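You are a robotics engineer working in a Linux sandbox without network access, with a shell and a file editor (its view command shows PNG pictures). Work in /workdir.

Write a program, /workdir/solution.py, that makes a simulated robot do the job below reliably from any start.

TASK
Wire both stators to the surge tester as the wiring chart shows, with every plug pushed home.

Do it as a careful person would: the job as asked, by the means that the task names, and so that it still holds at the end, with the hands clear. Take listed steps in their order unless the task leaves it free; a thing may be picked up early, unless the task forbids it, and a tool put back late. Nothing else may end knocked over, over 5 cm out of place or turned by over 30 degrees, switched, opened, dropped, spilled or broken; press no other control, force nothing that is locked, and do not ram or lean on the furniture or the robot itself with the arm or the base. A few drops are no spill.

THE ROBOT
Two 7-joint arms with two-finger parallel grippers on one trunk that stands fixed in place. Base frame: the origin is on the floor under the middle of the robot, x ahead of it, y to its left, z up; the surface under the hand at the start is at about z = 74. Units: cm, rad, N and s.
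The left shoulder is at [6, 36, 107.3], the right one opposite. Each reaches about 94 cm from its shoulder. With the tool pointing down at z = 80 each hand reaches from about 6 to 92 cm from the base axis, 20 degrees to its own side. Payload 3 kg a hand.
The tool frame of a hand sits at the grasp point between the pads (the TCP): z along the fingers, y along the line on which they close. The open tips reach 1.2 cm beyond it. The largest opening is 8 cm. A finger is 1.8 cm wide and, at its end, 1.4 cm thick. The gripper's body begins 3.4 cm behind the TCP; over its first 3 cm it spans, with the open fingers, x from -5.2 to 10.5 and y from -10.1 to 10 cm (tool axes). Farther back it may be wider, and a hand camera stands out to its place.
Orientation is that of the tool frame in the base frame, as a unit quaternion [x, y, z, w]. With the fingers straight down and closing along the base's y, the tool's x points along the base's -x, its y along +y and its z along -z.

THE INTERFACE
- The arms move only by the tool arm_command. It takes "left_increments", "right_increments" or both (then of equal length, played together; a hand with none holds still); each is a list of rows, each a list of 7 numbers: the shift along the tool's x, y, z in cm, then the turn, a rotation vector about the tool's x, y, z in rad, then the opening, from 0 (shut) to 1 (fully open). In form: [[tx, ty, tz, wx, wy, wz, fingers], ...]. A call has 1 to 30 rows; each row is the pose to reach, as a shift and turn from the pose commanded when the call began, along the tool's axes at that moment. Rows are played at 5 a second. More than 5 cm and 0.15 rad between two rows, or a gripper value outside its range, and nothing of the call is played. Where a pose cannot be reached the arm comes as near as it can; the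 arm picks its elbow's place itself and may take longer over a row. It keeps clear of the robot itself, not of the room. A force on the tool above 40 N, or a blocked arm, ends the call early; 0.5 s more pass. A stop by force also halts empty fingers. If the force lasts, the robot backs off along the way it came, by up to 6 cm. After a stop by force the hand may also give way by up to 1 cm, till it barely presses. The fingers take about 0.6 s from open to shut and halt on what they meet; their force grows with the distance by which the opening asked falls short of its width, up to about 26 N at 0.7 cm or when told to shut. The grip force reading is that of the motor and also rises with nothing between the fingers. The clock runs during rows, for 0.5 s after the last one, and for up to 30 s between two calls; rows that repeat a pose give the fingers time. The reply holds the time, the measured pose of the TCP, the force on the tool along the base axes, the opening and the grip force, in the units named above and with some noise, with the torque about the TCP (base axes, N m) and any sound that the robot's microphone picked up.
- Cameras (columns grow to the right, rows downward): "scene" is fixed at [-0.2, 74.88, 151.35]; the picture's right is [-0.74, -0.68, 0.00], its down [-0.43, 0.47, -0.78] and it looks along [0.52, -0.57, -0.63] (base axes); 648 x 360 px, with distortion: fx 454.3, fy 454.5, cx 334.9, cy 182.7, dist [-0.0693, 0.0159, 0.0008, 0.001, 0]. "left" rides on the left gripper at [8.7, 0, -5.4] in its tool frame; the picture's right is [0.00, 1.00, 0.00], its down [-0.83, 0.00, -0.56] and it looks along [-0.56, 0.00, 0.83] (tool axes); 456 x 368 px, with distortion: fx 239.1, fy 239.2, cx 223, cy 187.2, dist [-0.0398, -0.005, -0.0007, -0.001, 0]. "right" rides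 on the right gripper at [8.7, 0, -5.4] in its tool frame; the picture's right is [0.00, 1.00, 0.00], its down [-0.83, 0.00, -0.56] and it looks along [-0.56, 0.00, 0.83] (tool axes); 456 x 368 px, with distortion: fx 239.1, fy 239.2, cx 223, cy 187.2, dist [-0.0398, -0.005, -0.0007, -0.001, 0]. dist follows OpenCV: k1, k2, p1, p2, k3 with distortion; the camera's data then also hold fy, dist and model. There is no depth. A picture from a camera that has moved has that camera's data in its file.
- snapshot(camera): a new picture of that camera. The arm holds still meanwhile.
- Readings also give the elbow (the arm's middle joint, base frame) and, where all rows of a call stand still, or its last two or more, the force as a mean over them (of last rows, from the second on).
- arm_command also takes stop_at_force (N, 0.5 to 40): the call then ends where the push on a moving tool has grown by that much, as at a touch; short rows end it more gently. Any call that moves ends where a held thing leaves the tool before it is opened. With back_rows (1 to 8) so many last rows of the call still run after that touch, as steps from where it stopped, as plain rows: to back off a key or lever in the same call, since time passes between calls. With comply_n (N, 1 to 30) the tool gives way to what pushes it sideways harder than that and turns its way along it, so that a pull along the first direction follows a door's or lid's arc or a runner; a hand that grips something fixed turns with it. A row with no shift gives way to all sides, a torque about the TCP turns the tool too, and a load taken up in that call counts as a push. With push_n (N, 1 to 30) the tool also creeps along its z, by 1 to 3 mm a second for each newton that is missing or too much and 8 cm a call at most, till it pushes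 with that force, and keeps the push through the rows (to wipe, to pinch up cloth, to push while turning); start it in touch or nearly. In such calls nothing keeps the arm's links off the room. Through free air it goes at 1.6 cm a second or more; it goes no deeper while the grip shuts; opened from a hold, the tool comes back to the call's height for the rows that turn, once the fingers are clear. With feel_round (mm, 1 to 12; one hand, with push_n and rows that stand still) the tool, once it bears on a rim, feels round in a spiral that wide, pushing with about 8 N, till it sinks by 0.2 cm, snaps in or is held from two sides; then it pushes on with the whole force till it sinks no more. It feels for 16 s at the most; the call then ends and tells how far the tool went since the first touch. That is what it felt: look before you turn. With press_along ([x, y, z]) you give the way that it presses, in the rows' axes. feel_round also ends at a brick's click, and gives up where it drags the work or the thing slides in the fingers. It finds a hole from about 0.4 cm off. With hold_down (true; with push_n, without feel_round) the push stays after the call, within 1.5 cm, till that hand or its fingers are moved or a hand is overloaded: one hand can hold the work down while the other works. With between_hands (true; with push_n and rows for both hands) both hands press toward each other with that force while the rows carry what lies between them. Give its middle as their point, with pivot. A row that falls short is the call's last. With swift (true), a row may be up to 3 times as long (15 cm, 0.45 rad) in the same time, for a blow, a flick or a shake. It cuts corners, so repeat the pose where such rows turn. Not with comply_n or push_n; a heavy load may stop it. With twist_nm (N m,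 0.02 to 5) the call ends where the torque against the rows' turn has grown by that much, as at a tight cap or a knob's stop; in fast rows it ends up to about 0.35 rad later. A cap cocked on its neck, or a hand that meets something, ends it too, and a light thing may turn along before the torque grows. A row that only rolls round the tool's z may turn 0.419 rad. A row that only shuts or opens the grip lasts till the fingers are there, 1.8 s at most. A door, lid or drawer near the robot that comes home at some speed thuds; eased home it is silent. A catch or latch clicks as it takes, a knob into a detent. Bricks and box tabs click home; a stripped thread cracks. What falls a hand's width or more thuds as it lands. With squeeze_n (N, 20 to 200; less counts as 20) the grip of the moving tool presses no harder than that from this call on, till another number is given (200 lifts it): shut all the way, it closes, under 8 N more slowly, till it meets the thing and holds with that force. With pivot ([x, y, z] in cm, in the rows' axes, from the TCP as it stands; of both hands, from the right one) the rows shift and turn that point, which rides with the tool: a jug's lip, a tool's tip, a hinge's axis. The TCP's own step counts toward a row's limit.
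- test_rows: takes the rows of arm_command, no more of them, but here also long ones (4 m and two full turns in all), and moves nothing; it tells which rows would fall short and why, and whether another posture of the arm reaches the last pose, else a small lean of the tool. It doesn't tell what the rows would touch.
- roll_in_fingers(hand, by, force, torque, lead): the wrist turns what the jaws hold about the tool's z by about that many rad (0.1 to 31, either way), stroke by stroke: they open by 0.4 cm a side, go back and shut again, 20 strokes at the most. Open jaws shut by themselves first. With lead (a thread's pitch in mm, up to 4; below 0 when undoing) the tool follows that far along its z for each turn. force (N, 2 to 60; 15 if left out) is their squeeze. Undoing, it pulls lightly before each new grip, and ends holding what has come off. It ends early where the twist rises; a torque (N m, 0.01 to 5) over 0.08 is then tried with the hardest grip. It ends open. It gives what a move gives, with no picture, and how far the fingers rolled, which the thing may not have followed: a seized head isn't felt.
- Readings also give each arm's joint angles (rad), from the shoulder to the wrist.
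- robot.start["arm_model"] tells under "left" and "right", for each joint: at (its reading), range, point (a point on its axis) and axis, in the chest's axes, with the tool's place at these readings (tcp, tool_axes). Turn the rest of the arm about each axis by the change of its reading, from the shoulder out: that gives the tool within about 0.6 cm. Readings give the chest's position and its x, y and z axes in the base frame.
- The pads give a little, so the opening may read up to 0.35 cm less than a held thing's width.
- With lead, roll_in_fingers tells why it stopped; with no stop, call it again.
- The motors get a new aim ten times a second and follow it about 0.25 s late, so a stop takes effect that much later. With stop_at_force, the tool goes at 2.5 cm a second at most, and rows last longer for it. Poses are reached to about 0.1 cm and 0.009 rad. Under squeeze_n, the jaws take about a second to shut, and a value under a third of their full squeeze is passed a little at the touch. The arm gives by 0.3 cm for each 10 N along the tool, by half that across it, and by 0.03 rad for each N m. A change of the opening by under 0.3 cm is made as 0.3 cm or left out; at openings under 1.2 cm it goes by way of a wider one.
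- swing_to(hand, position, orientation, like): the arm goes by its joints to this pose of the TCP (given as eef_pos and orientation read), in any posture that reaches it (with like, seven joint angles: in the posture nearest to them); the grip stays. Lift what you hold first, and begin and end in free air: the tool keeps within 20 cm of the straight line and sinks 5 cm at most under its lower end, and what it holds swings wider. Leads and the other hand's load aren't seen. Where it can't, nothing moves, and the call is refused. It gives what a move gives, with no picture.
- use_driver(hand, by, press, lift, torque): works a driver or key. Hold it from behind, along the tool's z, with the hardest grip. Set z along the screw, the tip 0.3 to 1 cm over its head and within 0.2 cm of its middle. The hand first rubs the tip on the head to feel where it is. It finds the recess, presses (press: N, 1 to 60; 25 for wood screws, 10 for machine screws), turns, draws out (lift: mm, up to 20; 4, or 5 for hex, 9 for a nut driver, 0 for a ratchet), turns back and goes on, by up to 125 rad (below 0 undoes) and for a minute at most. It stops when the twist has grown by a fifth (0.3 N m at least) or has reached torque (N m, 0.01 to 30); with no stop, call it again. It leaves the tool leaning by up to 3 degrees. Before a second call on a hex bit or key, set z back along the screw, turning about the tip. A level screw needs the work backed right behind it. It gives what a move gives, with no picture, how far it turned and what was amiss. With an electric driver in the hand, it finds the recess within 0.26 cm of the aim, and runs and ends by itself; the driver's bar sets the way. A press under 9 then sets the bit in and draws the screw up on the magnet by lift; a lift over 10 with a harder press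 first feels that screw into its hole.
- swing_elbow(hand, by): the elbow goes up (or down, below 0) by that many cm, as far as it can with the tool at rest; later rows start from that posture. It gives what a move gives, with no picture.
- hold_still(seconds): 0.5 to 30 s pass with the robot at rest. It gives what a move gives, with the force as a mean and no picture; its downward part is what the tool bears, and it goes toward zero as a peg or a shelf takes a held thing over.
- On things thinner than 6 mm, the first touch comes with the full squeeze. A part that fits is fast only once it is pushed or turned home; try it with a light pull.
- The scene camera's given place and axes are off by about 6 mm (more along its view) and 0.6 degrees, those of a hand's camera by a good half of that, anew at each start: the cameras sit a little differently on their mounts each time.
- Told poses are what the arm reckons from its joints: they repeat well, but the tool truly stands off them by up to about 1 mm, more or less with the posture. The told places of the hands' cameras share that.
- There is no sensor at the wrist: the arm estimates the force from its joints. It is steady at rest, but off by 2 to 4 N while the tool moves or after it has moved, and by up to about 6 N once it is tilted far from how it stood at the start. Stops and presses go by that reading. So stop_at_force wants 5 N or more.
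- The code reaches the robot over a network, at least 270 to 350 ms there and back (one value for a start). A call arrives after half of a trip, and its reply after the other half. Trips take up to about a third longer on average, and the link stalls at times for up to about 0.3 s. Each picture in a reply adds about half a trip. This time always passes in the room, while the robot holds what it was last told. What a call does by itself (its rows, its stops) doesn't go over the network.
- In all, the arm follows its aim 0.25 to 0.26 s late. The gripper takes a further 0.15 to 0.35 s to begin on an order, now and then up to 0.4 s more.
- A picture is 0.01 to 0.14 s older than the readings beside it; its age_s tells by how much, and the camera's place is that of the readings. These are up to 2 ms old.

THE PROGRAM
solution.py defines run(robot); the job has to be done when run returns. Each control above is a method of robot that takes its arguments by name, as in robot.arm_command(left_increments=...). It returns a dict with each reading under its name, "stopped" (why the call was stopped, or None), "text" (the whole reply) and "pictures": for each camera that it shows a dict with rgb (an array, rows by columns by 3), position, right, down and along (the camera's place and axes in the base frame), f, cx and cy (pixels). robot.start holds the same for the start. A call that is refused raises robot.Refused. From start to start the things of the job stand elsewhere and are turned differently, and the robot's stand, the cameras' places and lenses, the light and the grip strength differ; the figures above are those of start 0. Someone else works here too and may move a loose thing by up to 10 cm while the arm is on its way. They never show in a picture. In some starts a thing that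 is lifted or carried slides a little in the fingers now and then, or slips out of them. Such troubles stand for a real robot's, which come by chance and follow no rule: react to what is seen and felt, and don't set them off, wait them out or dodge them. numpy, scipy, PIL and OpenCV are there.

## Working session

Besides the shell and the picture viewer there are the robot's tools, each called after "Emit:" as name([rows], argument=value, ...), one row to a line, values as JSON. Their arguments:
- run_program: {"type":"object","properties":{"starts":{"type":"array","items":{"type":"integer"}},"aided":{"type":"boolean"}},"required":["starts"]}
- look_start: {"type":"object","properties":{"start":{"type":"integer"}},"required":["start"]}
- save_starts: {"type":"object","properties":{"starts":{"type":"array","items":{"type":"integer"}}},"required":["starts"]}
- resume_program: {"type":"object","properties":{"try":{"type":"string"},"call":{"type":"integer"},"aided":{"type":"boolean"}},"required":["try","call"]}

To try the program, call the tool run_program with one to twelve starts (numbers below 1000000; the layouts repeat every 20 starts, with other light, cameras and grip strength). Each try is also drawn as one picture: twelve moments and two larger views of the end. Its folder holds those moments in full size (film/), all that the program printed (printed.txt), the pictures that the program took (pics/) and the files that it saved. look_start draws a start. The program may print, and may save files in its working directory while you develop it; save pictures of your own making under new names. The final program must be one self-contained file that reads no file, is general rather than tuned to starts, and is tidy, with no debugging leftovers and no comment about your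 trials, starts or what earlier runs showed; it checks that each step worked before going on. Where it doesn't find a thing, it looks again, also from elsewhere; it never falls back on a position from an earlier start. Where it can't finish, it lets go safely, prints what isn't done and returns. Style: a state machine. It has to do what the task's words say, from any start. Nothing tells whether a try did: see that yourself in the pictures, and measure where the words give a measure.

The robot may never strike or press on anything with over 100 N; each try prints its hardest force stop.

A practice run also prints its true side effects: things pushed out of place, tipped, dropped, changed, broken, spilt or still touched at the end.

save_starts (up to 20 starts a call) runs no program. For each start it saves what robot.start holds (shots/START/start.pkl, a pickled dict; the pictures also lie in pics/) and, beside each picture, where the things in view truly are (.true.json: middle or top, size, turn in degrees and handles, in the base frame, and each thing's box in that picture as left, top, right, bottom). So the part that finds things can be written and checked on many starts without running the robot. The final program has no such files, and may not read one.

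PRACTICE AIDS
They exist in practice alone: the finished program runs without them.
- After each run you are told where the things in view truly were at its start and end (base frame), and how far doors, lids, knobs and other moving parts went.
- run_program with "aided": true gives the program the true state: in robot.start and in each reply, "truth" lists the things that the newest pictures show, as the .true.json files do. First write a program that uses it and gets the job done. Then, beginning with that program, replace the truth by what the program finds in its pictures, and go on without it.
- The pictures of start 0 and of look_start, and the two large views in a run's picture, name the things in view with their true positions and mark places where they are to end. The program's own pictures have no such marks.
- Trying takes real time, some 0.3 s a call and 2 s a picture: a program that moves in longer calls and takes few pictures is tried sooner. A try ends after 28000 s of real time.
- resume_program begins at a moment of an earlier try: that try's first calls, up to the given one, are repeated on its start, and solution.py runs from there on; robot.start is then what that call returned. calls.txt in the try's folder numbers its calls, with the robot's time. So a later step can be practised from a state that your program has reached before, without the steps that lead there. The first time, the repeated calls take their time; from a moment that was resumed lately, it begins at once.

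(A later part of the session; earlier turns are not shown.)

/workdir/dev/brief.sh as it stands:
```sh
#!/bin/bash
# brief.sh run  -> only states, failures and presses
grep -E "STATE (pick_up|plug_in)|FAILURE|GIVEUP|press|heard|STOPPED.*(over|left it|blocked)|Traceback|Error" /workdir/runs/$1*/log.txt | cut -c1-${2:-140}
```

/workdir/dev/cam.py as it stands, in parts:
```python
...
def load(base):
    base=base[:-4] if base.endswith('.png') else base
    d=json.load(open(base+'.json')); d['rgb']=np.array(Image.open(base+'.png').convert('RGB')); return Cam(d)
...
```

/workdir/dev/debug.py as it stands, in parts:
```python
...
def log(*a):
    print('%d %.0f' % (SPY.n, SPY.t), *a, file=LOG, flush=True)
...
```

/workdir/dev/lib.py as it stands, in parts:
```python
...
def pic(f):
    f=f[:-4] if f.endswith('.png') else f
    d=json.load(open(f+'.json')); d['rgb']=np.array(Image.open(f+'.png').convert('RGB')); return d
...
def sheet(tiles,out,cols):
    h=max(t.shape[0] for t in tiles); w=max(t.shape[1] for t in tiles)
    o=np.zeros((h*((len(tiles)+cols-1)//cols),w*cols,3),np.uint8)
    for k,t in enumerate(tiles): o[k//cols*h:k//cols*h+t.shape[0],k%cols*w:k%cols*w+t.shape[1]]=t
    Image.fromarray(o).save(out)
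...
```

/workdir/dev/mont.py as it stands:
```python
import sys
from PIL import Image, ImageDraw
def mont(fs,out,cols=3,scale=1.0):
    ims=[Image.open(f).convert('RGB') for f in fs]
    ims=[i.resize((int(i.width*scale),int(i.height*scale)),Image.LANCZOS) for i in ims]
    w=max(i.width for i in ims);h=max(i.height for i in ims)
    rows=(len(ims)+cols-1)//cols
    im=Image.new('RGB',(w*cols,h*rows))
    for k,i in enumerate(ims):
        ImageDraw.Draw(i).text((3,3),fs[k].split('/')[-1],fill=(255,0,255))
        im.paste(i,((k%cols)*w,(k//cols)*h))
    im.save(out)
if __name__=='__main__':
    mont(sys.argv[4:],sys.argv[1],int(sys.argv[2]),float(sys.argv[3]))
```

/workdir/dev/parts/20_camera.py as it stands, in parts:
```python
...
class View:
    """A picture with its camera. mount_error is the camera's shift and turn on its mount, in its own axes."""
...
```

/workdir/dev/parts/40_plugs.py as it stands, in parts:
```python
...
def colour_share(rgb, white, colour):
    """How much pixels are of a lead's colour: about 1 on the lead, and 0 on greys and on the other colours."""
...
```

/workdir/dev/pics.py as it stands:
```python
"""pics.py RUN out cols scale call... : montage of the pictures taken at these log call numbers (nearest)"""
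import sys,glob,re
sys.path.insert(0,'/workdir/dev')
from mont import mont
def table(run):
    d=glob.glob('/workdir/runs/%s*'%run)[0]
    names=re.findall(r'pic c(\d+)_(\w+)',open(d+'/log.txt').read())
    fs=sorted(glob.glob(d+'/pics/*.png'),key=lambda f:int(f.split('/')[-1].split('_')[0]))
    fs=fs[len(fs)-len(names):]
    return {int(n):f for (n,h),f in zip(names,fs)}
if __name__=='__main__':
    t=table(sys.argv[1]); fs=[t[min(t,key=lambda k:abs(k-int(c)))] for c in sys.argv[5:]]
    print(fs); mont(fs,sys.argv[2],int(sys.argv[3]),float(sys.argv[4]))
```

View /tmp/m.png

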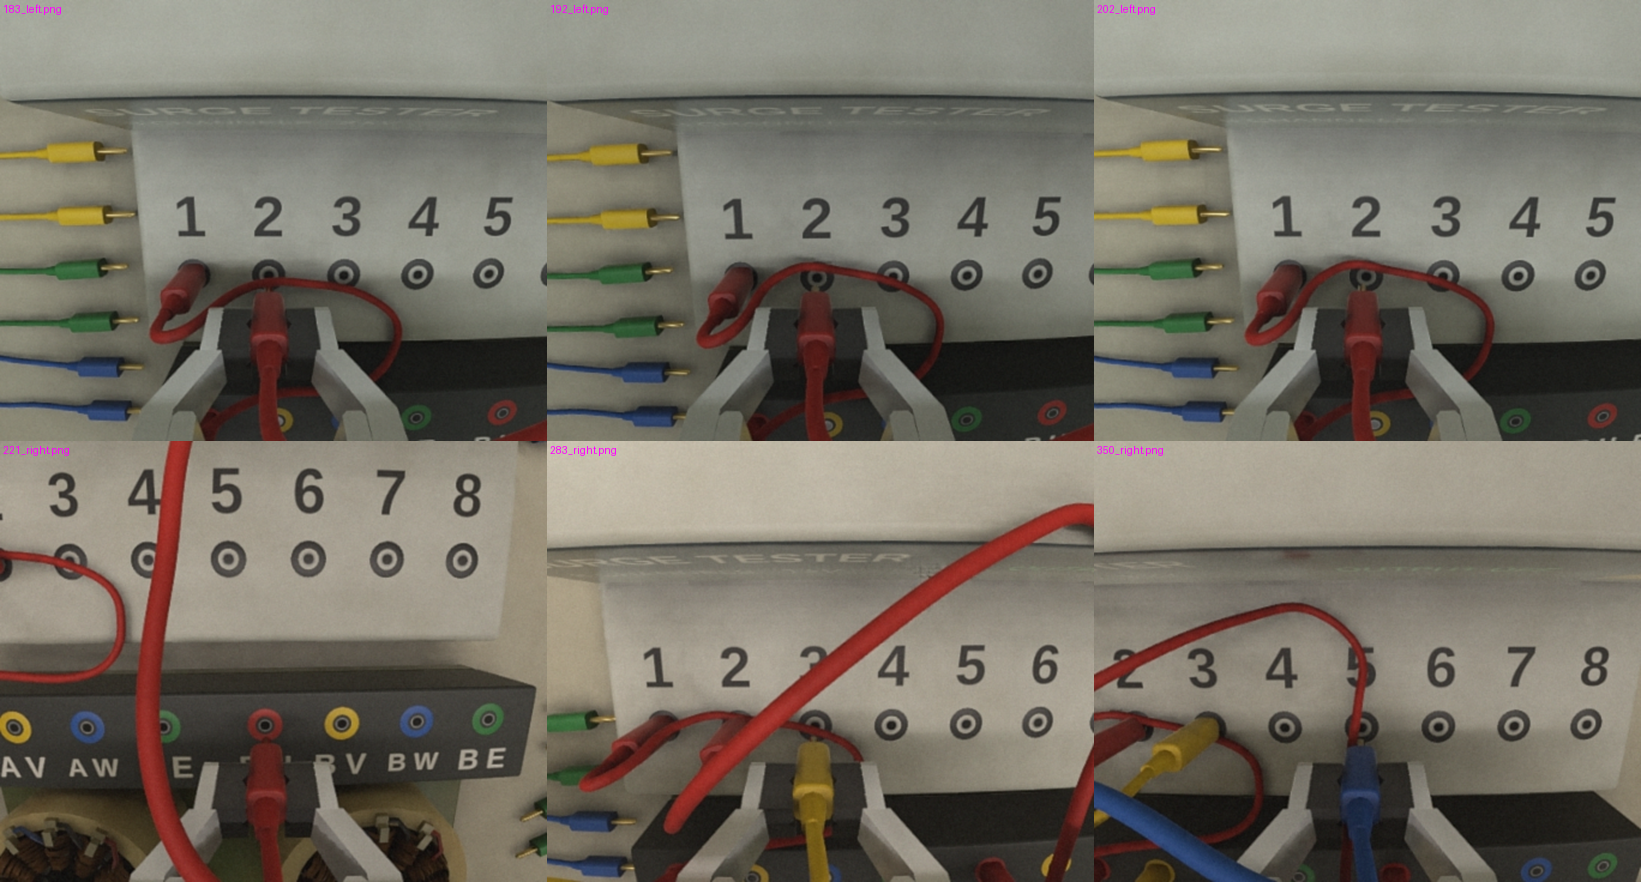

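```bash
cd /workdir; awk '$1>=148 && $1<=182' runs/015_start9/log.txt | grep  "held\|socket\|feel right\|feel left" | sed 's/other.*tip/tip/' | cut -c1-170; awk '$1>=81 && $1<=104' runs/015_start0/log.txt | grep  "held\|socket\|feel right\|feel left" | sed 's/other.*tip/tip/' | cut -c1-170;  dev/brief.sh 015_start4 110 | grep -v "press 23" | cut -c1-100
```

```text
150 288    held left [-0.34 -0.03  1.12] ax[-0.32  0.    0.95] s0.78 w 1.12  ('centre', array([65.29,  5.08, 84.3 ]), 'tilt 4', ([65.3, 5.1, 84.4], 3))
150 288    socket ('fixture', 1) [0.02 0.02 0.  ]
153 293    feel left [-0.  -0.  -1.9] True at [65.5   5.08 84.14] tip [ 0.15 -0.   -0.3 ] ([65.6, 5.1, 82.7], 7)
159 304    held left [-0.26  0.01  1.23] ax[-0.28  0.    0.96] s0.68 w 1.12  ('centre', array([65.56,  5.17, 83.46]), 'tilt 2', ([65.5, 5.2, 83.7], 4))
161 308    feel left [-0.  -0.  -1.9] True at [65.38  5.09 84.22] tip [ 0.11 -0.01 -0.31] ([65.5, 5.1, 82.8], 6)
167 318    held left [-0.23  0.02  1.15] ax[-0.29 -0.    0.96] s0.75 w 1.12  ('centre', array([65.39,  5.14, 83.82]), 'tilt 1', ([65.4, 5.2, 84.0], 3))
169 323    feel left [-0.  -0.  -1.9] True at [65.46  5.07 84.18] tip [ 0.2   0.   -0.26] ([65.6, 5.1, 82.8], 3)
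175 333    held left [-0.23  0.03  1.15] ax[-0.27  0.    0.96] s0.74 w 1.12  ('centre', array([65.35,  5.13, 83.6 ]), 'tilt 1', ([65.4, 5.2, 83.8], 3))
177 338    feel left [-0.  -0.  -1.9] True at [65.28  5.08 84.17] tip [ 0.01 -0.01 -0.27] ([65.4, 5.1, 82.8], 4)
83 153    held right [ 1.99 -0.11 -0.23] ax[-0.54  0.01  0.84] s0.62 w 1.13  ('centre', array([52.27, 13.06, 86.54]), 'tilt 10', None)
83 153    socket ('fixture', 0) [-0.02 -0.02  0.  ]
87 158    feel right [-0.  -0.  -1.9] True at [49.45 12.81 82.46] tip [-0.02  0.06  0.3 ] ([50.8, 12.8, 82.2], 5)
91 163    held right [ 1.92 -0.    0.06] ax[-0.53 -0.    0.85] s0.54 w 1.09 pinned ('centre', array([51.24, 12.62, 84.08]), 'tilt 1', ([50.9, 12.6, 83.2], 4))
93 167    feel right [-0.  -0.  -1.9] True at [49.39 12.84 82.7 ] tip [ 0.06 -0.02  0.27] ([50.7, 12.8, 82.4], 6)
97 171    held right [ 1.58 -0.04  0.16] ax[-0.41  0.    0.91] s0.61 w 1.09 pinned ('centre', array([50.83, 12.9 , 83.96]), 'tilt 8', ([50.7, 12.8, 83.4], 7))
101 178    feel right [-0.  -0.  -1.9] True at [49.79 12.86 82.8 ] tip [ 0.3   0.02 -0.11] ([51.0, 12.8, 82.3], 1)
33 64 STATE pick_up (0, 0, 'red') left back 0.3 cost 0.0 [41.5  23.26 75.35] z [ 0.  0. -1.]
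80 151 STATE plug_in (0, 0, 'red')
87 164    press 12 tip [-0.01 -0.06 -1.4 ] F [-3.4 -2.  10.1] ([64.2, 13.3, 80.8], 3)
97 183    press 12 tip [ 0.01  0.05 -1.4 ] F [-3.1 -0.5 10.3] ([64.2, 13.3, 80.8], 3)
98 185    heard snap
102 196 STATE plug_in (0, 0, 'red')
109 209    press 12 tip [ 0.09 -0.02 -1.36] F [ 0.3 -0.5 10.7] ([55.5, 13.5, 81.7], 2)
110 211    heard snap
117 225 STATE pick_up (2, 1, 'yellow') right back 0.3 cost 0.2 [ 51.7  -23.23  75.51] z [-0.01  0.21
154 293    FAILURE the hanging plug could not be gripped
179 326    FAILURE the hanging plug could not be gripped
195 354 STATE plug_in (2, 1, 'yellow')
200 364    press 12 tip [ 0.12 -0.03 -1.26] F [-2.4  0.5 10.4] ([64.0, 5.7, 80.6], 1)
201 366    heard snap
205 376 STATE plug_in (2, 1, 'yellow')
212 389    press 12 tip [ 0.11  0.02 -1.09] F [-1.  -0.7  9.1] ([55.4, 9.7, 81.8], 1)
213 391    heard snap
220 404 STATE pick_up (3, 5, 'yellow') left back 0.3 cost 2.9 [66.7  29.1  75.54] z [ 0.12  0.23 -0.
265 488 STATE plug_in (3, 5, 'yellow')
272 501    press 12 tip [ 0.01 -0.11 -1.31] F [-5.5 -0.7 11.8] ([64.1, 1.9, 80.6], 0)
273 504    heard snap
277 514 STATE plug_in (3, 5, 'yellow')
282 524    press 12 tip [ 0.17  0.01 -1.26] F [-0.6 -0.4 11.5] ([55.4, -6.7, 81.6], 1)
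283 526    heard snap
290 540 STATE pick_up (4, 2, 'blue') left back 0.3 cost 0.0 [51.68 25.06 75.35] z [ 0.  0. -1.]
334 624 STATE plug_in (4, 2, 'blue')
339 636    press 12 tip [ 0.02 -0.   -1.48] F [-1.2 -0.2 11.3] ([64.0, 1.9, 80.1], 0)
340 638    heard snap
344 649 STATE plug_in (4, 2, 'blue')
350 659    press 12 tip [ 0.02  0.   -0.47] F [-3.6  1.3 12.6] ([55.4, 9.7, 81.1], 0)
357 670    press 12 tip [ 0.07  0.03 -0.91] F [-2.9  2.3  5.9] ([55.4, 9.7, 81.1], 0)
367 688    press 12 tip [ 0.25 -0.01 -0.28] F [-3.3  0.9 11.6] ([55.4, 9.7, 81.1], 0)
373 698    press 12 tip [-0.02  0.05 -1.11] F [-0.4  1.3  5.3] ([55.4, 9.7, 81.1], 0)
383 716    press 12 tip [ 0.06  0.14 -1.43] F [-3.3 -1.  12.3] ([55.4, 9.7, 81.1], 0)
391 732    press 12 tip [ 0.04 -0.27 -0.4 ] F [-3.7  1.3 12.7] ([55.4, 9.7, 81.1], 1)
397 741    press 12 tip [ 0.44 -0.   -0.17] F [-3.4  0.9 11.7] ([55.4, 9.7, 81.1], 0)
405 752    press 12 tip [-0.22 -0.07 -0.14] F [-3.3  1.9 13.4] ([55.4, 9.7, 81.1], 0)
408 755 GIVEUP a plug would not go in
```

```bash
cd /workdir; dev/brief.sh 015_start5 110 | grep -v "press 23" | cut -c1-100; grep STOPPED runs/015_start5/log.txt | grep -v feel
```

```text
33 64 STATE pick_up (0, 0, 'red') right back 0.3 cost 0.0 [ 68.16 -28.17  75.35] z [ 0.  0. -1.]
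68 129 STATE plug_in (0, 0, 'red')
75 142    press 12 tip [ 0.07 -0.02 -1.5 ] F [-3.3 -0.2 11.3] ([69.1, 12.9, 80.7], 2)
76 145    heard snap
80 154 STATE plug_in (0, 0, 'red')
85 164    press 12 tip [ 0.14  0.02 -1.23] F [0.8 1.7 8. ] ([60.4, 13.9, 81.7], 1)
86 167    heard snap
93 180 STATE pick_up (1, 4, 'red') left back 0.3 cost 0.0 [44.29 22.82 75.35] z [ 0.  0. -1.]
134 254 STATE plug_in (1, 4, 'red')
139 264    press 12 tip [ 0.04 -0.03 -1.29] F [-2.8  1.7 11.7] ([68.9, 9.0, 80.8], 3)
142 270    heard snap
143 272    heard pop
149 282    press 12 tip [ 0.04 -0.02 -1.26] F [-1.6  2.7 11.6] ([68.9, 9.1, 80.8], 2)
150 284    heard snap
154 294 STATE plug_in (1, 4, 'red')
159 304    press 12 tip [ 0.1   0.01 -1.23] F [-2.8 -2.7 11.7] ([60.4, -2.5, 81.5], 0)
160 306    heard snap
167 320 STATE pick_up (2, 1, 'yellow') right back 0.3 cost 0.2 [ 56.06 -22.59  75.51] z [-0.04  0.2 
171 328    FAILURE stopped in row 3 (right hand): the force on the tool passed its limit at 40 N (th
174 330 STATE pick_up (2, 1, 'yellow') right back 0.3 cost 0.2 [ 56.05 -22.62  75.51] z [-0.04  0.2 
216 401    FAILURE the hanging plug could not be gripped
229 420    FAILURE the hanging plug could not be gripped
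241 438    FAILURE the cord was bent
256 461    FAILURE the cord was bent
274 489 STATE plug_in (2, 1, 'yellow')
281 501    press 12 tip [ 0.03  0.01 -1.28] F [-3.4 -0.8 10.8] ([68.7, 5.3, 80.7], 2)
282 504    heard snap
286 514 STATE plug_in (2, 1, 'yellow')
292 525    press 12 tip [ 0.14  0.05 -1.19] F [ 1.1  3.2 11.4] ([60.4, 10.1, 81.7], 2)
293 527    heard snap
300 541 STATE pick_up (4, 2, 'blue') right back 0.3 cost 0.0 [ 73.22 -28.48  75.35] z [ 0.  0. -1.]
346 623 STATE plug_in (4, 2, 'blue')
351 633    press 12 tip [ 0.03  0.02 -1.39] F [-4.6 -1.2 10.9] ([68.4, -2.3, 80.8], 3)
353 638    heard snap
357 648 STATE plug_in (4, 2, 'blue')
362 659    press 12 tip [ 0.1   0.05 -1.16] F [-0.5  2.3  9.1] ([60.5, 6.3, 81.9], 4)
370 674    press 12 tip [ 0.09  0.05 -1.11] F [-2.6  1.4  9.7] ([60.5, 6.3, 81.9], 3)
378 688    press 12 tip [ 0.28 -0.02 -0.14] F [-0.9  0.3 12.3] ([60.7, 6.3, 82.9], 2)
385 700    press 12 tip [-0.02  0.03 -1.31] F [ 1.8  2.4 11.9] ([60.3, 6.3, 81.6], 1)
386 702    heard snap
393 716 STATE pick_up (5, 6, 'blue') left back 0.3 cost 0.2 [56.93 23.55 75.51] z [-0.1  -0.18 -0.98
445 802    FAILURE the hanging plug could not be gripped
460 827 STATE plug_in (5, 6, 'blue')
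465 838    press 12 tip [ 0.07 -0.01 -1.21] F [-1.5  2.7 11. ] ([68.3, -2.3, 80.1], 0)
473 853    press 12 tip [ 0.05 -0.02 -1.22] F [ 0.4  1.8 10.3] ([68.3, -2.3, 80.1], 0)
483 870    press 12 tip [ 0.29 -0.04 -0.29] F [-2.8  1.9 12.7] ([68.3, -2.3, 80.1], 0)
489 881    press 12 tip [-0.06  0.01 -1.43] F [ 1.2  2.6 11.3] ([68.3, -2.3, 80.1], 0)
490 884    heard snap
494 894 STATE plug_in (5, 6, 'blue')
499 904    press 12 tip [ 0.13 -0.06 -1.18] F [-0.5 -1.2 11. ] None
500 906    heard snap
507 920 STATE pick_up (6, 3, 'green') right back 0.3 cost 0.0 [ 48.05 -23.03  75.35] z [ 0.  0. -1.]
558 1010 STATE plug_in (6, 3, 'green')
565 1022    press 12 tip [ 0.11  0.1  -0.45] F [-2.8 -0.8 12.1] None
571 1032    press 12 tip [ 0.09  0.02 -1.25] F [-4.5 -1.4  9.7] None
580 1049    press 12 tip [ 0.43 -0.04 -0.51] F [ 0.4 -2.2 11.3] None
587 1060    press 12 tip [-0.1   0.01 -1.25] F [-2.6 -1.5 11.2] None
588 1062    heard snap
592 1072 STATE plug_in (6, 3, 'green')
597 1082    press 12 tip [ 0.09 -0.01 -0.91] F [-1.6  0.5  7.5] ([60.3, 6.3, 81.1], 1)
598 1085    heard snap
605 1099 STATE pick_up (3, 5, 'yellow') left back 0.3 cost 0.2 [79.14 24.06 75.51] z [ 0.08 -0.19 -0
647 1173 STATE plug_in (3, 5, 'yellow')
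652 1182    press 12 tip [ 0.05  0.06 -1.01] F [2.7 0.9 6.4] ([68.6, 1.4, 80.9], 2)
660 1197    press 12 tip [ 0.1  -0.01 -1.18] F [-1.3  4.  11.4] ([68.6, 1.4, 80.7], 2)
668 1212    press 12 tip [ 0.07 -0.04 -0.52] F [-0.8  1.1  4.9] ([68.6, 1.4, 81.3], 1)
676 1223    press 12 tip [ 0.03 -0.01 -0.66] F [2.6 0.  7.5] ([68.5, 1.5, 81.3], 1)
686 1240    press 12 tip [ 0.07  0.01 -1.11] F [ 0.3 -1.6  6.7] ([68.5, 1.5, 80.7], 1)
696 1256    press 12 tip [-0.01 -0.22  0.05] F [ 0.6  1.3 12.4] ([68.4, 1.2, 81.9], 1)
702 1265    press 12 tip [ 0.41 -0.02  0.02] F [ 0.8  1.1 10.7] ([68.8, 1.4, 81.9], 1)
710 1276    press 12 tip [-0.27 -0.08 -0.02] F [-0.4  0.1 11.9] ([68.2, 1.4, 81.9], 2)
713 1279 GIVEUP a plug would not go in
84 162    STOPPED stopped in row 11 (left hand): the force on the tool changed by as muc
138 262    STOPPED stopped in row 14 (left hand): the force on the tool changed by as muc
148 280    STOPPED stopped in row 14 (left hand): the force on the tool changed by as muc
158 301    STOPPED stopped in row 12 (right hand): the force on the tool changed by as mu
171 328    STOPPED stopped in row 3 (right hand): the force on the tool passed its limit 
280 499    STOPPED stopped in row 13 (right hand): the force on the tool changed by as mu
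291 523    STOPPED stopped in row 13 (left hand): the force on the tool changed by as muc
350 631    STOPPED stopped in row 14 (right hand): the force on the tool changed by as mu
361 656    STOPPED stopped in row 13 (left hand): the force on the tool changed by as muc
369 672    STOPPED stopped in row 12 (left hand): the force on the tool changed by as muc
464 836    STOPPED stopped in row 14 (left hand): the force on the tool changed by as muc
472 851    STOPPED stopped in row 13 (left hand): the force on the tool changed by as muc
482 868    STOPPED stopped in row 12 (left hand): the force on the tool changed by as muc
488 879    STOPPED stopped in row 14 (left hand): the force on the tool changed by as muc
498 902    STOPPED stopped in row 12 (right hand): the force on the tool changed by as mu
564 1020    STOPPED stopped in row 11 (right hand): the force on the tool changed by as mu
570 1030    STOPPED stopped in row 10 (right hand): the force on the tool changed by as mu
579 1047    STOPPED stopped in row 12 (right hand): the force on the tool changed by as mu
586 1058    STOPPED stopped in row 14 (right hand): the force on the tool changed by as mu
659 1195    STOPPED stopped in row 13 (left hand): the force on the tool changed by as muc
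```

```bash
cd /workdir; python3 dev/pics.py 015_start5 /tmp/m.png 4 1.0 82 136 156 276 288 348 359 462 496 560 594 649 >/dev/null; ls runs/015_start5 runs/015_start5/film
```

```text
runs/015_start5:
calls.txt
film
film.png
log.txt
pics
printed.txt
solution.py
states.pkl

runs/015_start5/film:
00_0s.png
01_40s.png
02_92s.png
03_137s.png
04_199s.png
05_284s.png
06_442s.png
07_607s.png
08_758s.png
09_888s.png
10_1099s.png
11_1279s.png
```

View /tmp/m.png

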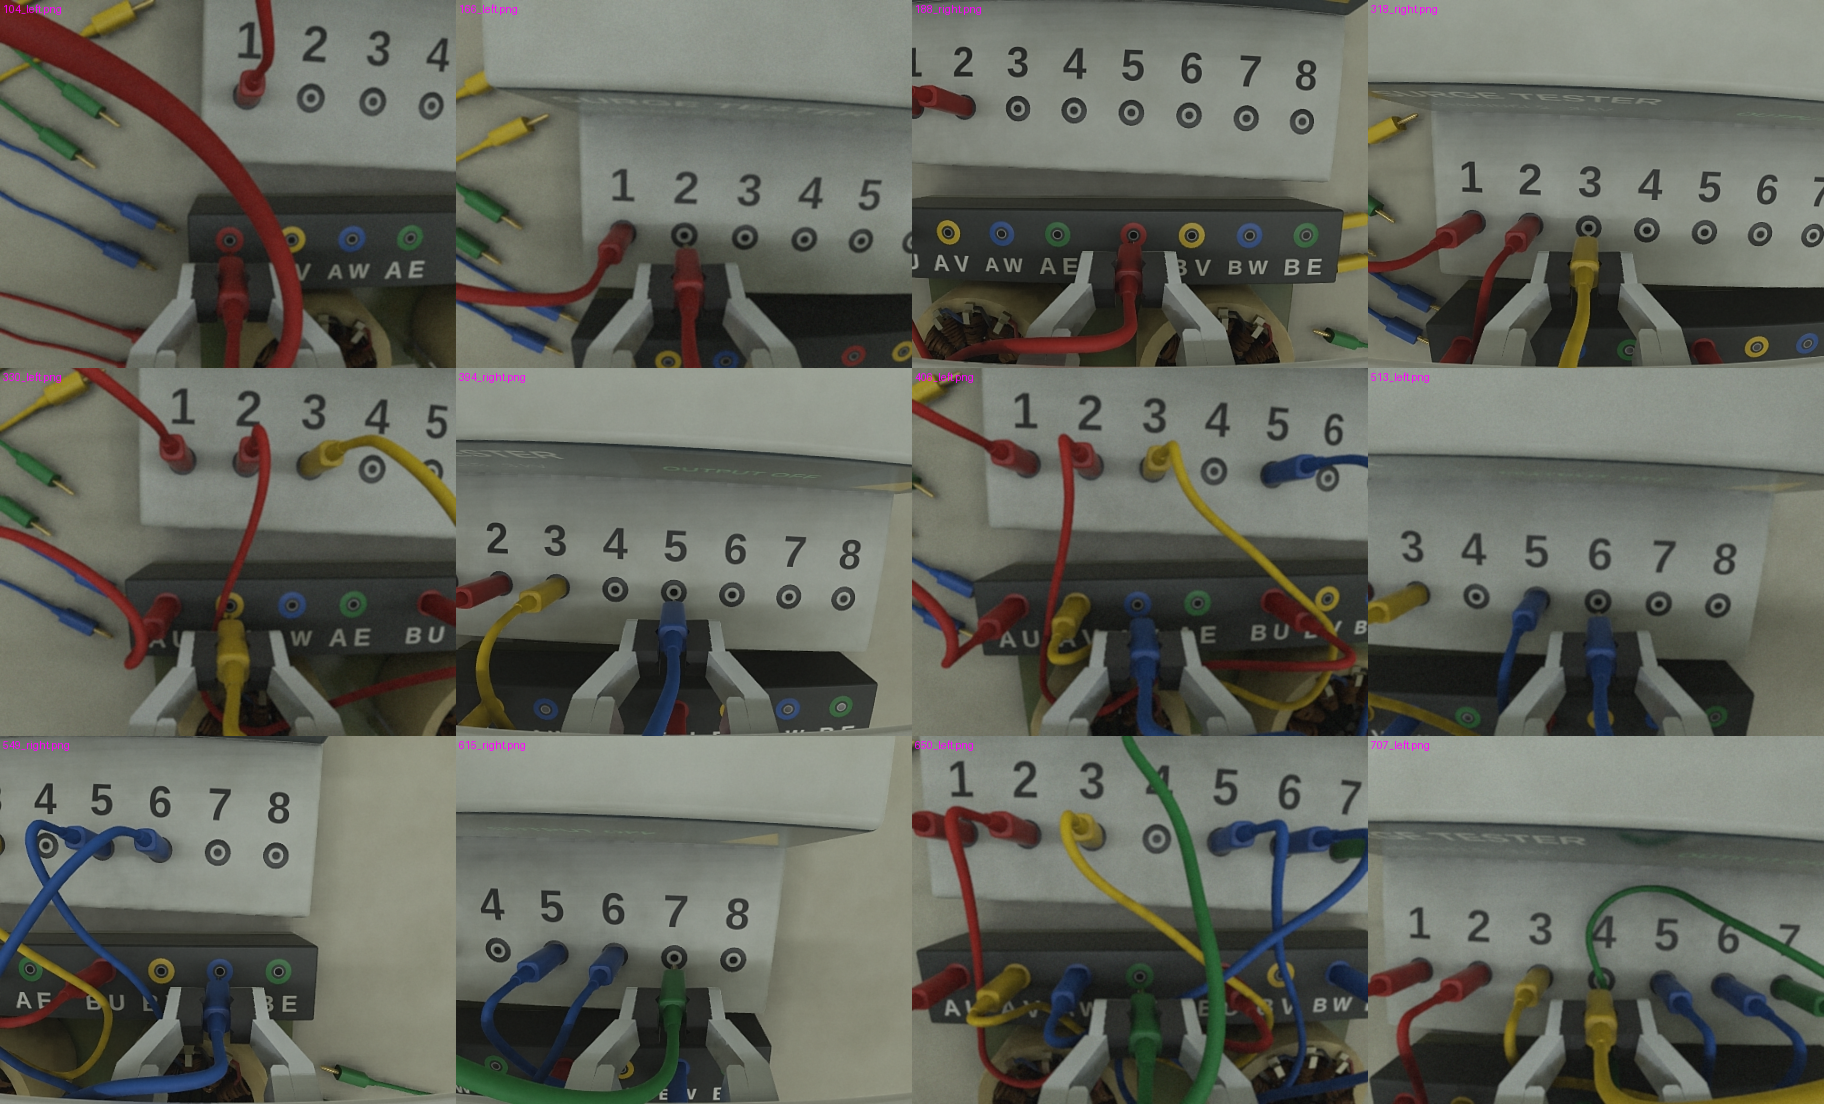

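```bash
cd /workdir; awk '$1>=44 && $1<=72' runs/015_start0/log.txt | grep  "located\|held\|grip\|STATE" | cut -c1-190; echo; awk '$1>=163 && $1<=274' runs/015_start5/log.txt | grep  "located\|held\|grip \|STATE\|FAIL\|SHORT" | cut -c1-190; grep -n "^171\|^170\|^169" runs/015_start5/calls.txt | cut -c1-200
```

```text
50 90    located [ 57.22  -1.47 100.27] ax[ 0.03  0.01 -1.  ] s0.80 ('centre', array([57.23, -1.47, 99.87]), 'tilt 2', ([57.5, -1.8, 99.6], 3))
53 96    grip left 0 -> 1.17 26.0 [ 57.42  -0.41 101.16] F [-0.7  1.3 -0.3]
54 96    held left [ 0.32 -0.01  1.35] ax[-0.5   0.    0.87] s0.78 w 1.17  ('centre', array([58.24, -0.75, 99.71]), 'tilt 3', ([58.1, -0.7, 99.6], 3))
54 96 STATE take_stock (0, 0, 'red')
54 96 STATE hand_over (0, 0, 'red')
57 108    grip right 7 -> 6.98 0.1 [ 53.04  -3.98 104.59] F [2.3 3.7 2.8]
57 108 STATE take_hanging (0, 0, 'red')
65 115    located [ 59.34  -2.01 101.74] ax[ 0.07 -0.39 -0.92] s0.92 ('centre', array([ 59.37,  -2.17, 101.37]), 'tilt 24', ([59.3, -2.2, 101.3], 23))
68 121    grip right 0 -> 1.13 26.2 [ 59.01  -2.61 102.61] F [0.9 0.6 1.9]
69 121    held right [-0.1   0.01  1.33] ax[-0.38 -0.01  0.92] s0.81 w 1.13  ('centre', array([ 59.62,  -2.59, 101.01]), 'tilt 7', ([59.6, -2.6, 100.8], 5))
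69 121 STATE take_stock (0, 0, 'red')
69 121 STATE bring_down (0, 0, 'red')
71 128 STATE plug_in (0, 0, 'red')

163 312    grip right 2.4 -> 2.42 0.1 [60.28 -2.51 82.88] F [-1.3 -1.6 -0.2]
164 316 STATE choose_lead None
167 320 STATE pick_up (2, 1, 'yellow') right back 0.3 cost 0.2 [ 56.06 -22.59  75.51] z [-0.04  0.2  -0.98]
171 328    FAILURE stopped in row 3 (right hand): the force on the tool passed its limit at 40 N (the readings are from
171 328 STATE take_stock (2, 1, 'yellow')
171 328 STATE choose_lead (2, 1, 'yellow')
174 330 STATE pick_up (2, 1, 'yellow') right back 0.3 cost 0.2 [ 56.05 -22.62  75.51] z [-0.04  0.2  -0.98]
179 340    grip right 0 -> 1.1 40.2 [ 56.02 -22.62  75.48] F [ 0.3 -1.4  0.2]
179 340 STATE hang_up (2, 1, 'yellow')
181 349 STATE take_hanging (2, 1, 'yellow')
189 357    located [58.08 -2.29 99.94] ax[ 0.02  0.05 -1.  ] s0.76 ('centre', array([58.09, -2.27, 99.54]), 'tilt 3', ([58.5, -2.8, 99.1], 3))
193 364    grip left 0 -> 1.13 39.9 [ 57.91  -1.82 100.91] F [0.  0.9 0.3]
194 364    held left [-0.82 -0.03  1.27] ax[-0.46 -0.01  0.89] s0.74 w 1.13  ('centre', array([57.79, -1.84, 99.  ]), 'tilt 1', ([57.8, -1.9, 99.1], 1))
195 367    grip left 7 -> 7.02 0.1 [ 57.91  -1.82 100.91] F [0.  0.9 0.3]
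198 370    grip left 0 -> 1.15 40.0 [ 57.52  -1.97 100.27] F [0.6 0.3 0.3]
199 370    held left [ 0.07 -0.02  0.82] ax[-0.42  0.01  0.91] s0.80 w 1.15  ('centre', array([57.94, -1.78, 99.17]), 'tilt 3', ([57.9, -1.8, 99.1], 1))
199 370 STATE take_stock (2, 1, 'yellow')
199 370 STATE hand_over (2, 1, 'yellow')
202 382    grip right 7 -> 6.97 0.0 [ 53.04  -3.98 104.6 ] F [-2.3 -1.7 -3.1]
202 382 STATE take_hanging (2, 1, 'yellow')
210 392    located [ 59.04  -2.1  102.12] ax[-0.16 -0.48 -0.86] s0.82 ('centre', array([ 58.98,  -2.29, 101.78]), 'tilt 30', ([59.0, -2.3, 101.7], 29))
214 398    grip right 0 -> 1.08 40.0 [ 59.19  -2.6  103.09] F [-1.5 -0.2 -0.5]
215 398    held right None w 1.08  None
216 401    grip right 7 -> 7.02 0.0 [ 59.19  -2.6  103.09] F [-1.5  0.  -0.5]
216 401    FAILURE the hanging plug could not be gripped
217 403 STATE take_hanging (2, 1, 'yellow')
223 410    located [ 59.11  -1.91 101.83] ax[-0.17 -0.41 -0.9 ] s0.84 ('centre', array([ 59.05,  -2.08, 101.47]), 'tilt 26', ([59.0, -2.1, 101.4], 23))
227 417    grip right 0 -> 1.1 40.3 [ 59.22  -2.42 102.77] F [-2.2 -1.1 -1.3]
228 417    held right None w 1.1  None
229 420    grip right 7 -> 7.06 0.0 [ 59.22  -2.42 102.77] F [-2.3 -1.2 -1.2]
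229 420    FAILURE the hanging plug could not be gripped
230 422 STATE take_hanging (2, 1, 'yellow')
236 428    located [ 59.17  -1.81 101.72] ax[-0.17 -0.39 -0.9 ] s0.79 ('centre', array([ 59.11,  -1.97, 101.36]), 'tilt 25', ([59.1, -1.9, 101.3], 21))
239 434    grip right 0 -> 1.13 40.2 [ 58.67  -2.36 102.56] F [-3.1 -2.  -2.8]
241 438    grip right 7 -> 7.02 0.1 [ 58.21  -2.1  102.4 ] F [-1.4 -0.2 -2.5]
241 438    FAILURE the cord was bent
241 438 STATE take_hanging (2, 1, 'yellow')
251 452    located [ 59.2   -1.62 101.34] ax[-0.15 -0.36 -0.92] s0.79 ('centre', array([ 59.14,  -1.77, 100.97]), 'tilt 23', ([59.1, -1.7, 100.9], 19))
254 458    grip right 0 -> 1.1 40.3 [ 58.68  -2.15 102.19] F [-2.1 -0.1 -1.8]
256 461    grip right 7 -> 7.04 0.1 [ 58.31  -1.99 101.93] F [-0.9 -0.4 -2. ]
256 461    FAILURE the cord was bent
256 461 STATE take_hanging (2, 1, 'yellow')
268 475    located [ 59.21  -1.36 101.12] ax[-0.13 -0.35 -0.93] s0.81 ('centre', array([ 59.16,  -1.5 , 100.75]), 'tilt 22', ([59.2, -1.5, 100.7], 19))
271 481    grip right 0 -> 1.13 40.0 [ 58.96  -1.89 102.06] F [-1.4 -0.6 -1.4]
272 481    held right [-0.03  0.    1.31] ax[-0.43  0.01  0.9 ] s0.64 w 1.13  ('centre', array([ 59.45,  -1.96, 100.45]), 'tilt 2', ([59.4, -2.0, 100.5], 4))
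272 481 STATE take_stock (2, 1, 'yellow')
272 481 STATE bring_down (2, 1, 'yellow')
274 489 STATE plug_in (2, 1, 'yellow')
169:169 324.7 s snapshot
170:170 326.5 s arm_command
171:171 328.2 s arm_command
```

```bash
cd /workdir; awk '$1>=125 && $1<=195' runs/015_start4/log.txt | grep  "located\|held\|grip \|STATE\|FAIL\|SHORT" | cut -c1-190;  awk '$1>=415 && $1<=460' runs/015_start5/log.txt | grep  "located\|held\|grip \|STATE\|FAIL\|SHORT" | cut -c1-190
```

```text
132 254    located [58.64 -2.46 99.44] ax[-0.01  0.08 -1.  ] s0.86 ('centre', array([58.64, -2.43, 99.04]), 'tilt 5', ([58.6, -2.3, 99.2], 3))
135 260    grip left 0 -> 1.13 35.4 [ 58.2   -1.57 100.32] F [-1.7  0.   1.1]
136 260    held left [ 0.13 -0.    0.76] ax[-0.42 -0.01  0.91] s0.75 w 1.13  ('centre', array([58.65, -1.52, 99.29]), 'tilt 1', ([58.5, -1.4, 99.2], 1))
136 260 STATE take_stock (2, 1, 'yellow')
136 260 STATE hand_over (2, 1, 'yellow')
139 273    grip right 7 -> 7.02 0.1 [ 52.94  -3.98 104.59] F [-2.8  1.7 -2. ]
139 273 STATE take_hanging (2, 1, 'yellow')
149 284    located [ 59.25  -2.08 102.07] ax[-0.11 -0.49 -0.87] s0.88 ('centre', array([ 59.21,  -2.27, 101.72]), 'tilt 30', ([59.2, -2.3, 101.7], 29))
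152 291    grip right 0 -> 1.1 36.4 [ 58.91  -2.58 102.95] F [-2.   0.7 -1.6]
153 291    held right None w 1.1  None
154 293    grip right 7 -> 6.99 0.0 [ 58.91  -2.58 102.95] F [-2.   0.7 -1.5]
154 293    FAILURE the hanging plug could not be gripped
155 296 STATE take_hanging (2, 1, 'yellow')
161 302    located [ 59.36  -1.86 101.64] ax[-0.1  -0.36 -0.93] s0.90 ('centre', array([ 59.32,  -2.01, 101.27]), 'tilt 22', ([59.2, -2.0, 101.3], 20))
165 309    grip right 0 -> 1.1 35.6 [ 59.4   -2.38 102.66] F [-0.8  0.  -1.1]
166 309    held right [0.75 0.01 1.45] ax[-0.47  0.01  0.88] s0.60 w 1.1  ('centre', array([ 60.64,  -2.48, 101.24]), 'tilt 4', ([60.4, -2.4, 100.9], 3))
167 312    grip right 7 -> 6.99 0.1 [ 59.4   -2.38 102.66] F [-0.7 -0.1 -1. ]
170 316    grip right 0 -> 1.1 36.0 [ 60.4   -2.42 102.54] F [-0.5 -0.9 -1.2]
171 316    held right [0.72 0.04 1.31] ax[-0.5   0.02  0.86] s0.70 w 1.1  ('centre', array([ 61.55,  -2.54, 101.24]), 'tilt 6', ([61.3, -2.5, 100.9], 5))
172 318    grip right 7 -> 6.96 0.0 [ 60.41  -2.44 102.53] F [-0.3 -0.8 -1.2]
176 323    grip right 0 -> 1.1 35.8 [ 61.92  -2.3  102.59] F [-1.1  0.4 -0.5]
177 323    held right [1.1  0.03 1.17] ax[-0.52  0.02  0.85] s0.59 w 1.1  ('centre', array([ 63.35,  -2.43, 101.57]), 'tilt 7', ([63.1, -2.4, 101.1], 7))
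178 325    grip right 7 -> 6.99 0.0 [ 61.93  -2.3  102.59] F [-1.1  0.4 -0.5]
179 326    FAILURE the hanging plug could not be gripped
180 329 STATE take_hanging (2, 1, 'yellow')
188 338    located [ 59.4   -1.58 101.39] ax[-0.1  -0.37 -0.92] s0.84 ('centre', array([ 59.36,  -1.73, 101.02]), 'tilt 23', ([59.3, -1.7, 101.0], 19))
192 346    grip right 0 -> 1.1 35.7 [ 59.55  -2.16 102.35] F [-0.9  0.1 -1.3]
193 346    held right [0.35 0.02 1.36] ax[-0.47  0.02  0.88] s0.50 w 1.1  ('centre', array([ 60.39,  -2.27, 100.85]), 'tilt 4', ([60.2, -2.2, 100.7], 4))
193 346 STATE take_stock (2, 1, 'yellow')
193 346 STATE bring_down (2, 1, 'yellow')
195 354 STATE plug_in (2, 1, 'yellow')
416 763    grip left 7 -> 7.02 0.0 [ 53.03   3.95 104.65] F [0.5 2.8 2. ]
416 763 STATE take_hanging (5, 6, 'blue')
426 776    located [ 58.92   2.27 101.6 ] ax[-0.09  0.47 -0.88] s0.85 ('centre', array([ 58.88,   2.46, 101.25]), 'tilt 28', None)
430 784    grip left 0 -> 1.1 40.2 [ 59.19   2.71 102.48] F [1.4 0.9 0.6]
431 784    held left [0.64 0.05 1.78] ax[-0.45  0.04  0.89] s0.84 w 1.1  ('centre', array([ 60.49,   2.78, 100.72]), 'tilt 4', None)
432 787    grip left 7 -> 7.04 0.1 [ 59.19   2.71 102.48] F [1.4 0.9 0.5]
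436 792    grip left 0 -> 1.1 40.0 [ 60.54   2.64 102.03] F [ 0.7 -0.4 -1.2]
437 792    held left [ 0.32 -0.03  1.51] ax[-0.45 -0.02  0.89] s0.89 w 1.1  ('centre', array([ 61.42,   2.78, 100.38]), 'tilt 3', None)
438 794    grip left 7 -> 7.04 0.0 [ 60.54   2.64 102.03] F [ 0.7 -0.5 -1.3]
442 799    grip left 0 -> 1.1 40.2 [ 61.54   2.18 101.68] F [ 0.5 -0.2  0.5]
443 799    held left [ 0.59 -0.03  0.93] ax[-0.53 -0.    0.85] s0.79 w 1.1  ('centre', array([ 62.39,   2.31, 100.68]), 'tilt 8', None)
444 801    grip left 7 -> 6.97 0.1 [ 61.54   2.18 101.67] F [ 0.6 -0.1  0.5]
445 802    FAILURE the hanging plug could not be gripped
446 804 STATE take_hanging (5, 6, 'blue')
454 814    located [ 59.08   1.7  100.87] ax[-0.1   0.35 -0.93] s0.72 ('centre', array([ 59.04,   1.85, 100.5 ]), 'tilt 22', None)
457 820    grip left 0 -> 1.13 40.5 [ 58.75   2.17 101.81] F [0.9 0.5 0.7]
458 820    held left [-0.1  -0.    1.15] ax[-0.39  0.    0.92] s0.77 w 1.13  ('centre', array([ 59.13,   2.22, 100.32]), 'tilt 1', None)
458 820 STATE take_stock (5, 6, 'blue')
458 820 STATE bring_down (5, 6, 'blue')
460 827 STATE plug_in (5, 6, 'blue')
```

```bash
cd /workdir; python3 dev/pics.py 015_start5 /tmp/a.png 4 1.0 169 210 212 215 >/dev/null;  python3 dev/pics.py 015_start4 /tmp/b.png 4 1.0 151 153 164 166 >/dev/null; python3 dev/pics.py 015_start0 /tmp/c.png 4 1.0 67 69 83 91 > /dev/null; python3 -c "
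from PIL import Image
ims=[Image.open('/tmp/%s.png'%c) for c in 'abc']
o=Image.new('RGB',(ims[0].width,sum(i.height for i in ims)))
for k,i in enumerate(ims): o.paste(i,(0,k*i.height))
o.save('/tmp/m.png')"; awk '$1>=209 && $1<=216' runs/015_start5/log.txt | cut -c1-200;  awk '$1>=167 && $1<=172' runs/015_start5/log.txt | cut -c1-200
```

```text
210 392    pic c210_right
210 392    hanging [ 58.65  -2.4  102.62] ax[-0.04 -0.37 -0.93] s0.83 ('centre', array([ 58.63,  -2.55, 102.25]), ([59.0, -2.3, 101.7], 29))
210 392    located [ 59.04  -2.1  102.12] ax[-0.16 -0.48 -0.86] s0.82 ('centre', array([ 58.98,  -2.29, 101.78]), 'tilt 30', ([59.0, -2.3, 101.7], 29))
212 395    pic c212_right
212 395    hanging [ 59.59  -2.14 102.37] ax[-0.15 -0.47 -0.87] s0.59 ('centre', array([ 59.53,  -2.33, 102.02]), ([59.4, -2.3, 101.7], 29))
214 398    grip right 0 -> 1.08 40.0 [ 59.19  -2.6  103.09] F [-1.5 -0.2 -0.5]
215 398    pic c215_right
215 398    held right None w 1.08  None
216 401    grip right 7 -> 7.02 0.0 [ 59.19  -2.6  103.09] F [-1.5  0.  -0.5]
216 401    FAILURE the hanging plug could not be gripped
167 320    pic c167_right
167 320    unbroken left yellow 0.05
167 320    unbroken left green 0.0
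167 320 STATE pick_up (2, 1, 'yellow') right back 0.3 cost 0.2 [ 56.06 -22.59  75.51] z [-0.04  0.2  -0.98]
169 324    pic c169_right
171 328    STOPPED stopped in row 3 (right hand): the force on the tool passed its limit 
171 328    FAILURE stopped in row 3 (right hand): the force on the tool passed its limit at 40 N (the readings are from
171 328 STATE take_stock (2, 1, 'yellow')
171 328 STATE choose_lead (2, 1, 'yellow')
```

View /tmp/m.png

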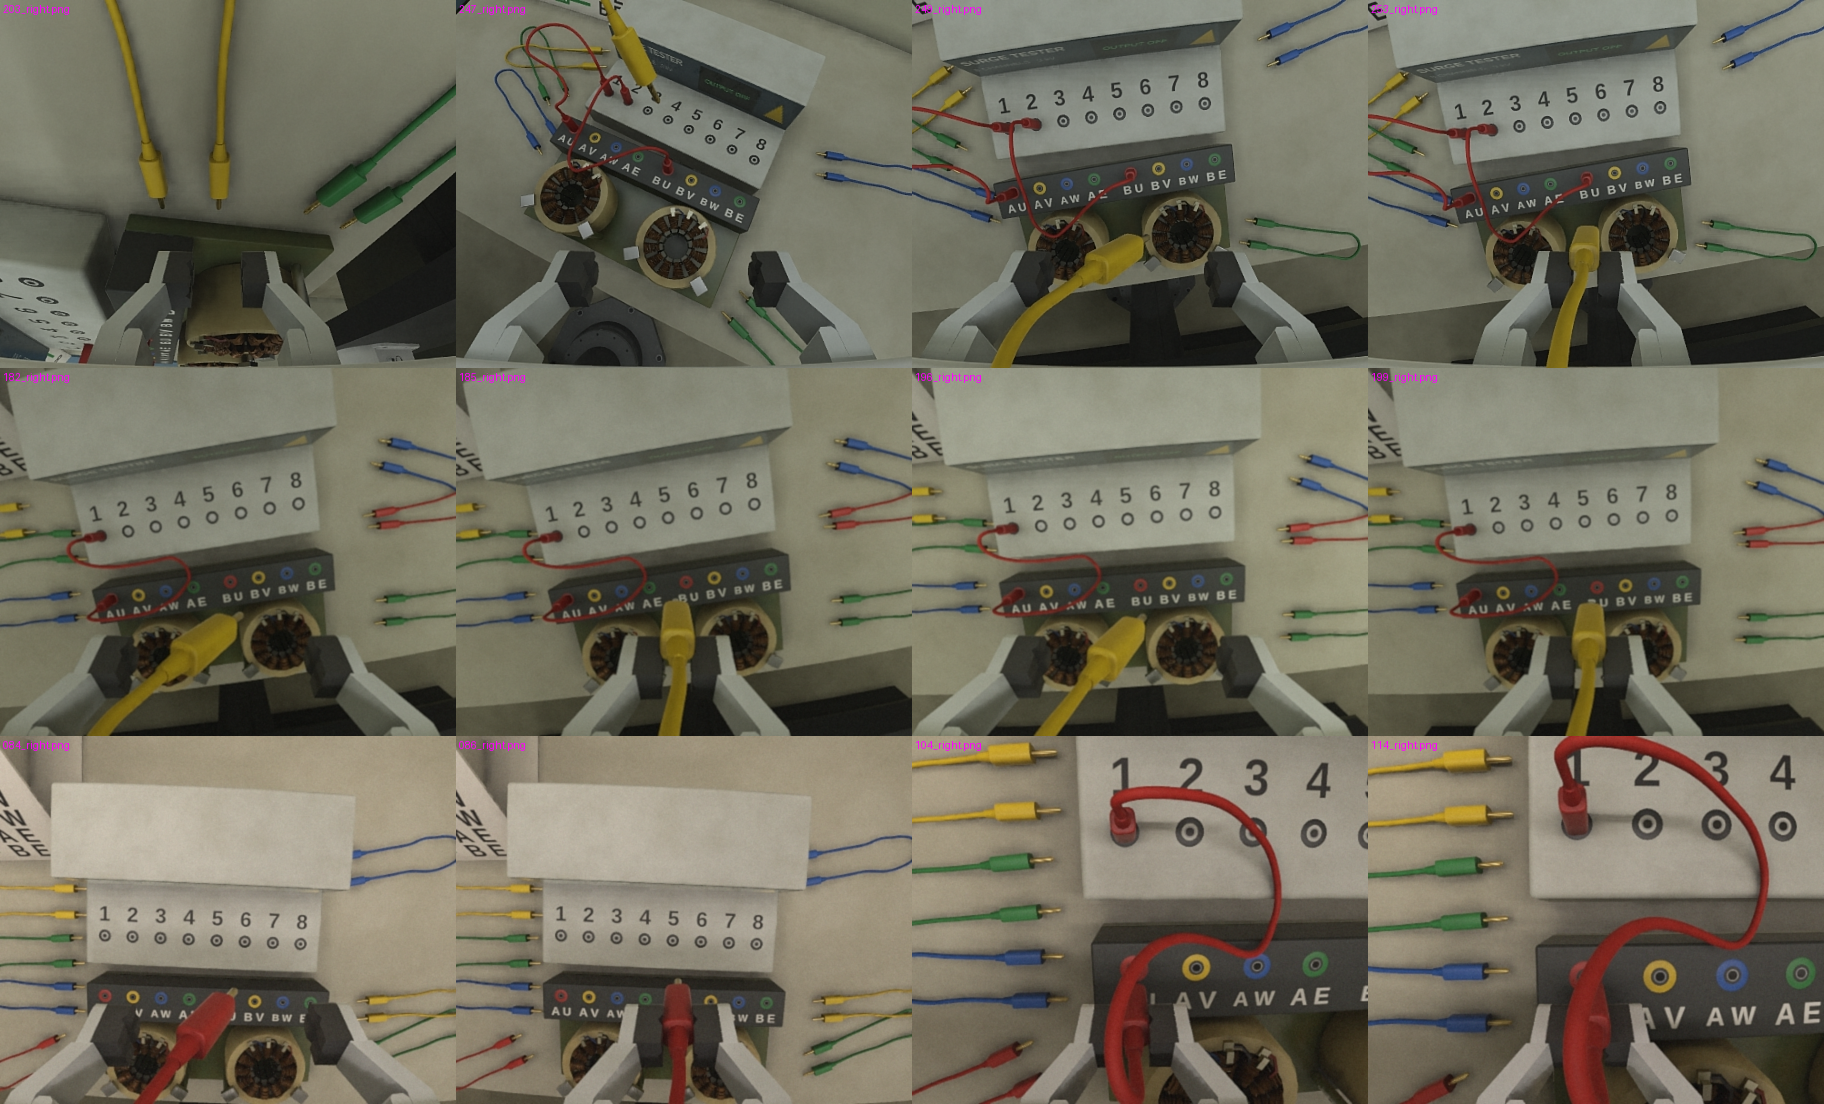

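```bash
cd /workdir; cat > /tmp/t1.py <<'E'
import sys; sys.path.insert(0,'dev')
from lib import *
from pics import table
import pickle
def state(run,n):
    S=pickle.load(open(glob.glob('runs/%s*/states.pkl'%run)[0],'rb')); k=max(k for k in S if k[0]<=n); return pickle.loads(S[k])
tiles=[]
for run,c in (('015_start5',215),('015_start5',228),('015_start4',153),('015_start4',193)):
    d=state(run,c); f=table(run)[c]; v=View(pic(f),'right',d[3]['right']); w=d[0]['white']['right']
    sh=colour_share(v.rgb,w,'yellow'); x0,y0=170,190
    crop=lambda im: cv2.resize(im[y0:y0+130,x0:x0+110],None,fx=4,fy=4,interpolation=cv2.INTER_CUBIC)
    tiles+=[crop(v.rgb.astype(np.uint8))]
    tiles+=[crop((np.dstack([sh]*3)*255).astype(np.uint8))]
    lev=np.log(v.rgb*(w.mean()/w)+4); a,b=lev[...,0]-lev[...,1],(lev[...,0]+lev[...,1])/2-lev[...,2]
    print(w,[(v.rgb[y,x],a[y,x].round(2),b[y,x].round(2)) for x,y in ((222,260),(222,240),(250,240))])
sheet(tiles[0::2]+tiles[1::2],'/tmp/m.png',4)
E
python3 /tmp/t1.py
```

```text
[140.781 146.    136.496] [(array([120., 103.,  24.], dtype=float32), np.float32(0.18), np.float32(1.37)), (array([118., 101.,  39.], dtype=float32), np.float32(0.19), np.float32(0.92)), (array([33., 25., 17.], dtype=float32), np.float32(0.27), np.float32(0.4))]
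[140.781 146.    136.496] [(array([136., 115.,  26.], dtype=float32), np.float32(0.2), np.float32(1.41)), (array([128., 111.,  44.], dtype=float32), np.float32(0.17), np.float32(0.9)), (array([31., 25., 18.], dtype=float32), np.float32(0.22), np.float32(0.33))]
[141.835 143.486 127.571] [(array([127., 107.,  27.], dtype=float32), np.float32(0.18), np.float32(1.26)), (array([114.,  97.,  34.], dtype=float32), np.float32(0.17), np.float32(0.95)), (array([37., 34., 22.], dtype=float32), np.float32(0.09), np.float32(0.32))]
[141.835 143.486 127.571] [(array([121., 102.,  35.], dtype=float32), np.float32(0.18), np.float32(0.98)), (array([89., 85., 67.], dtype=float32), np.float32(0.05), np.float32(0.14)), (array([47., 48., 41.], dtype=float32), np.float32(-0.01), np.float32(0.03))]
```

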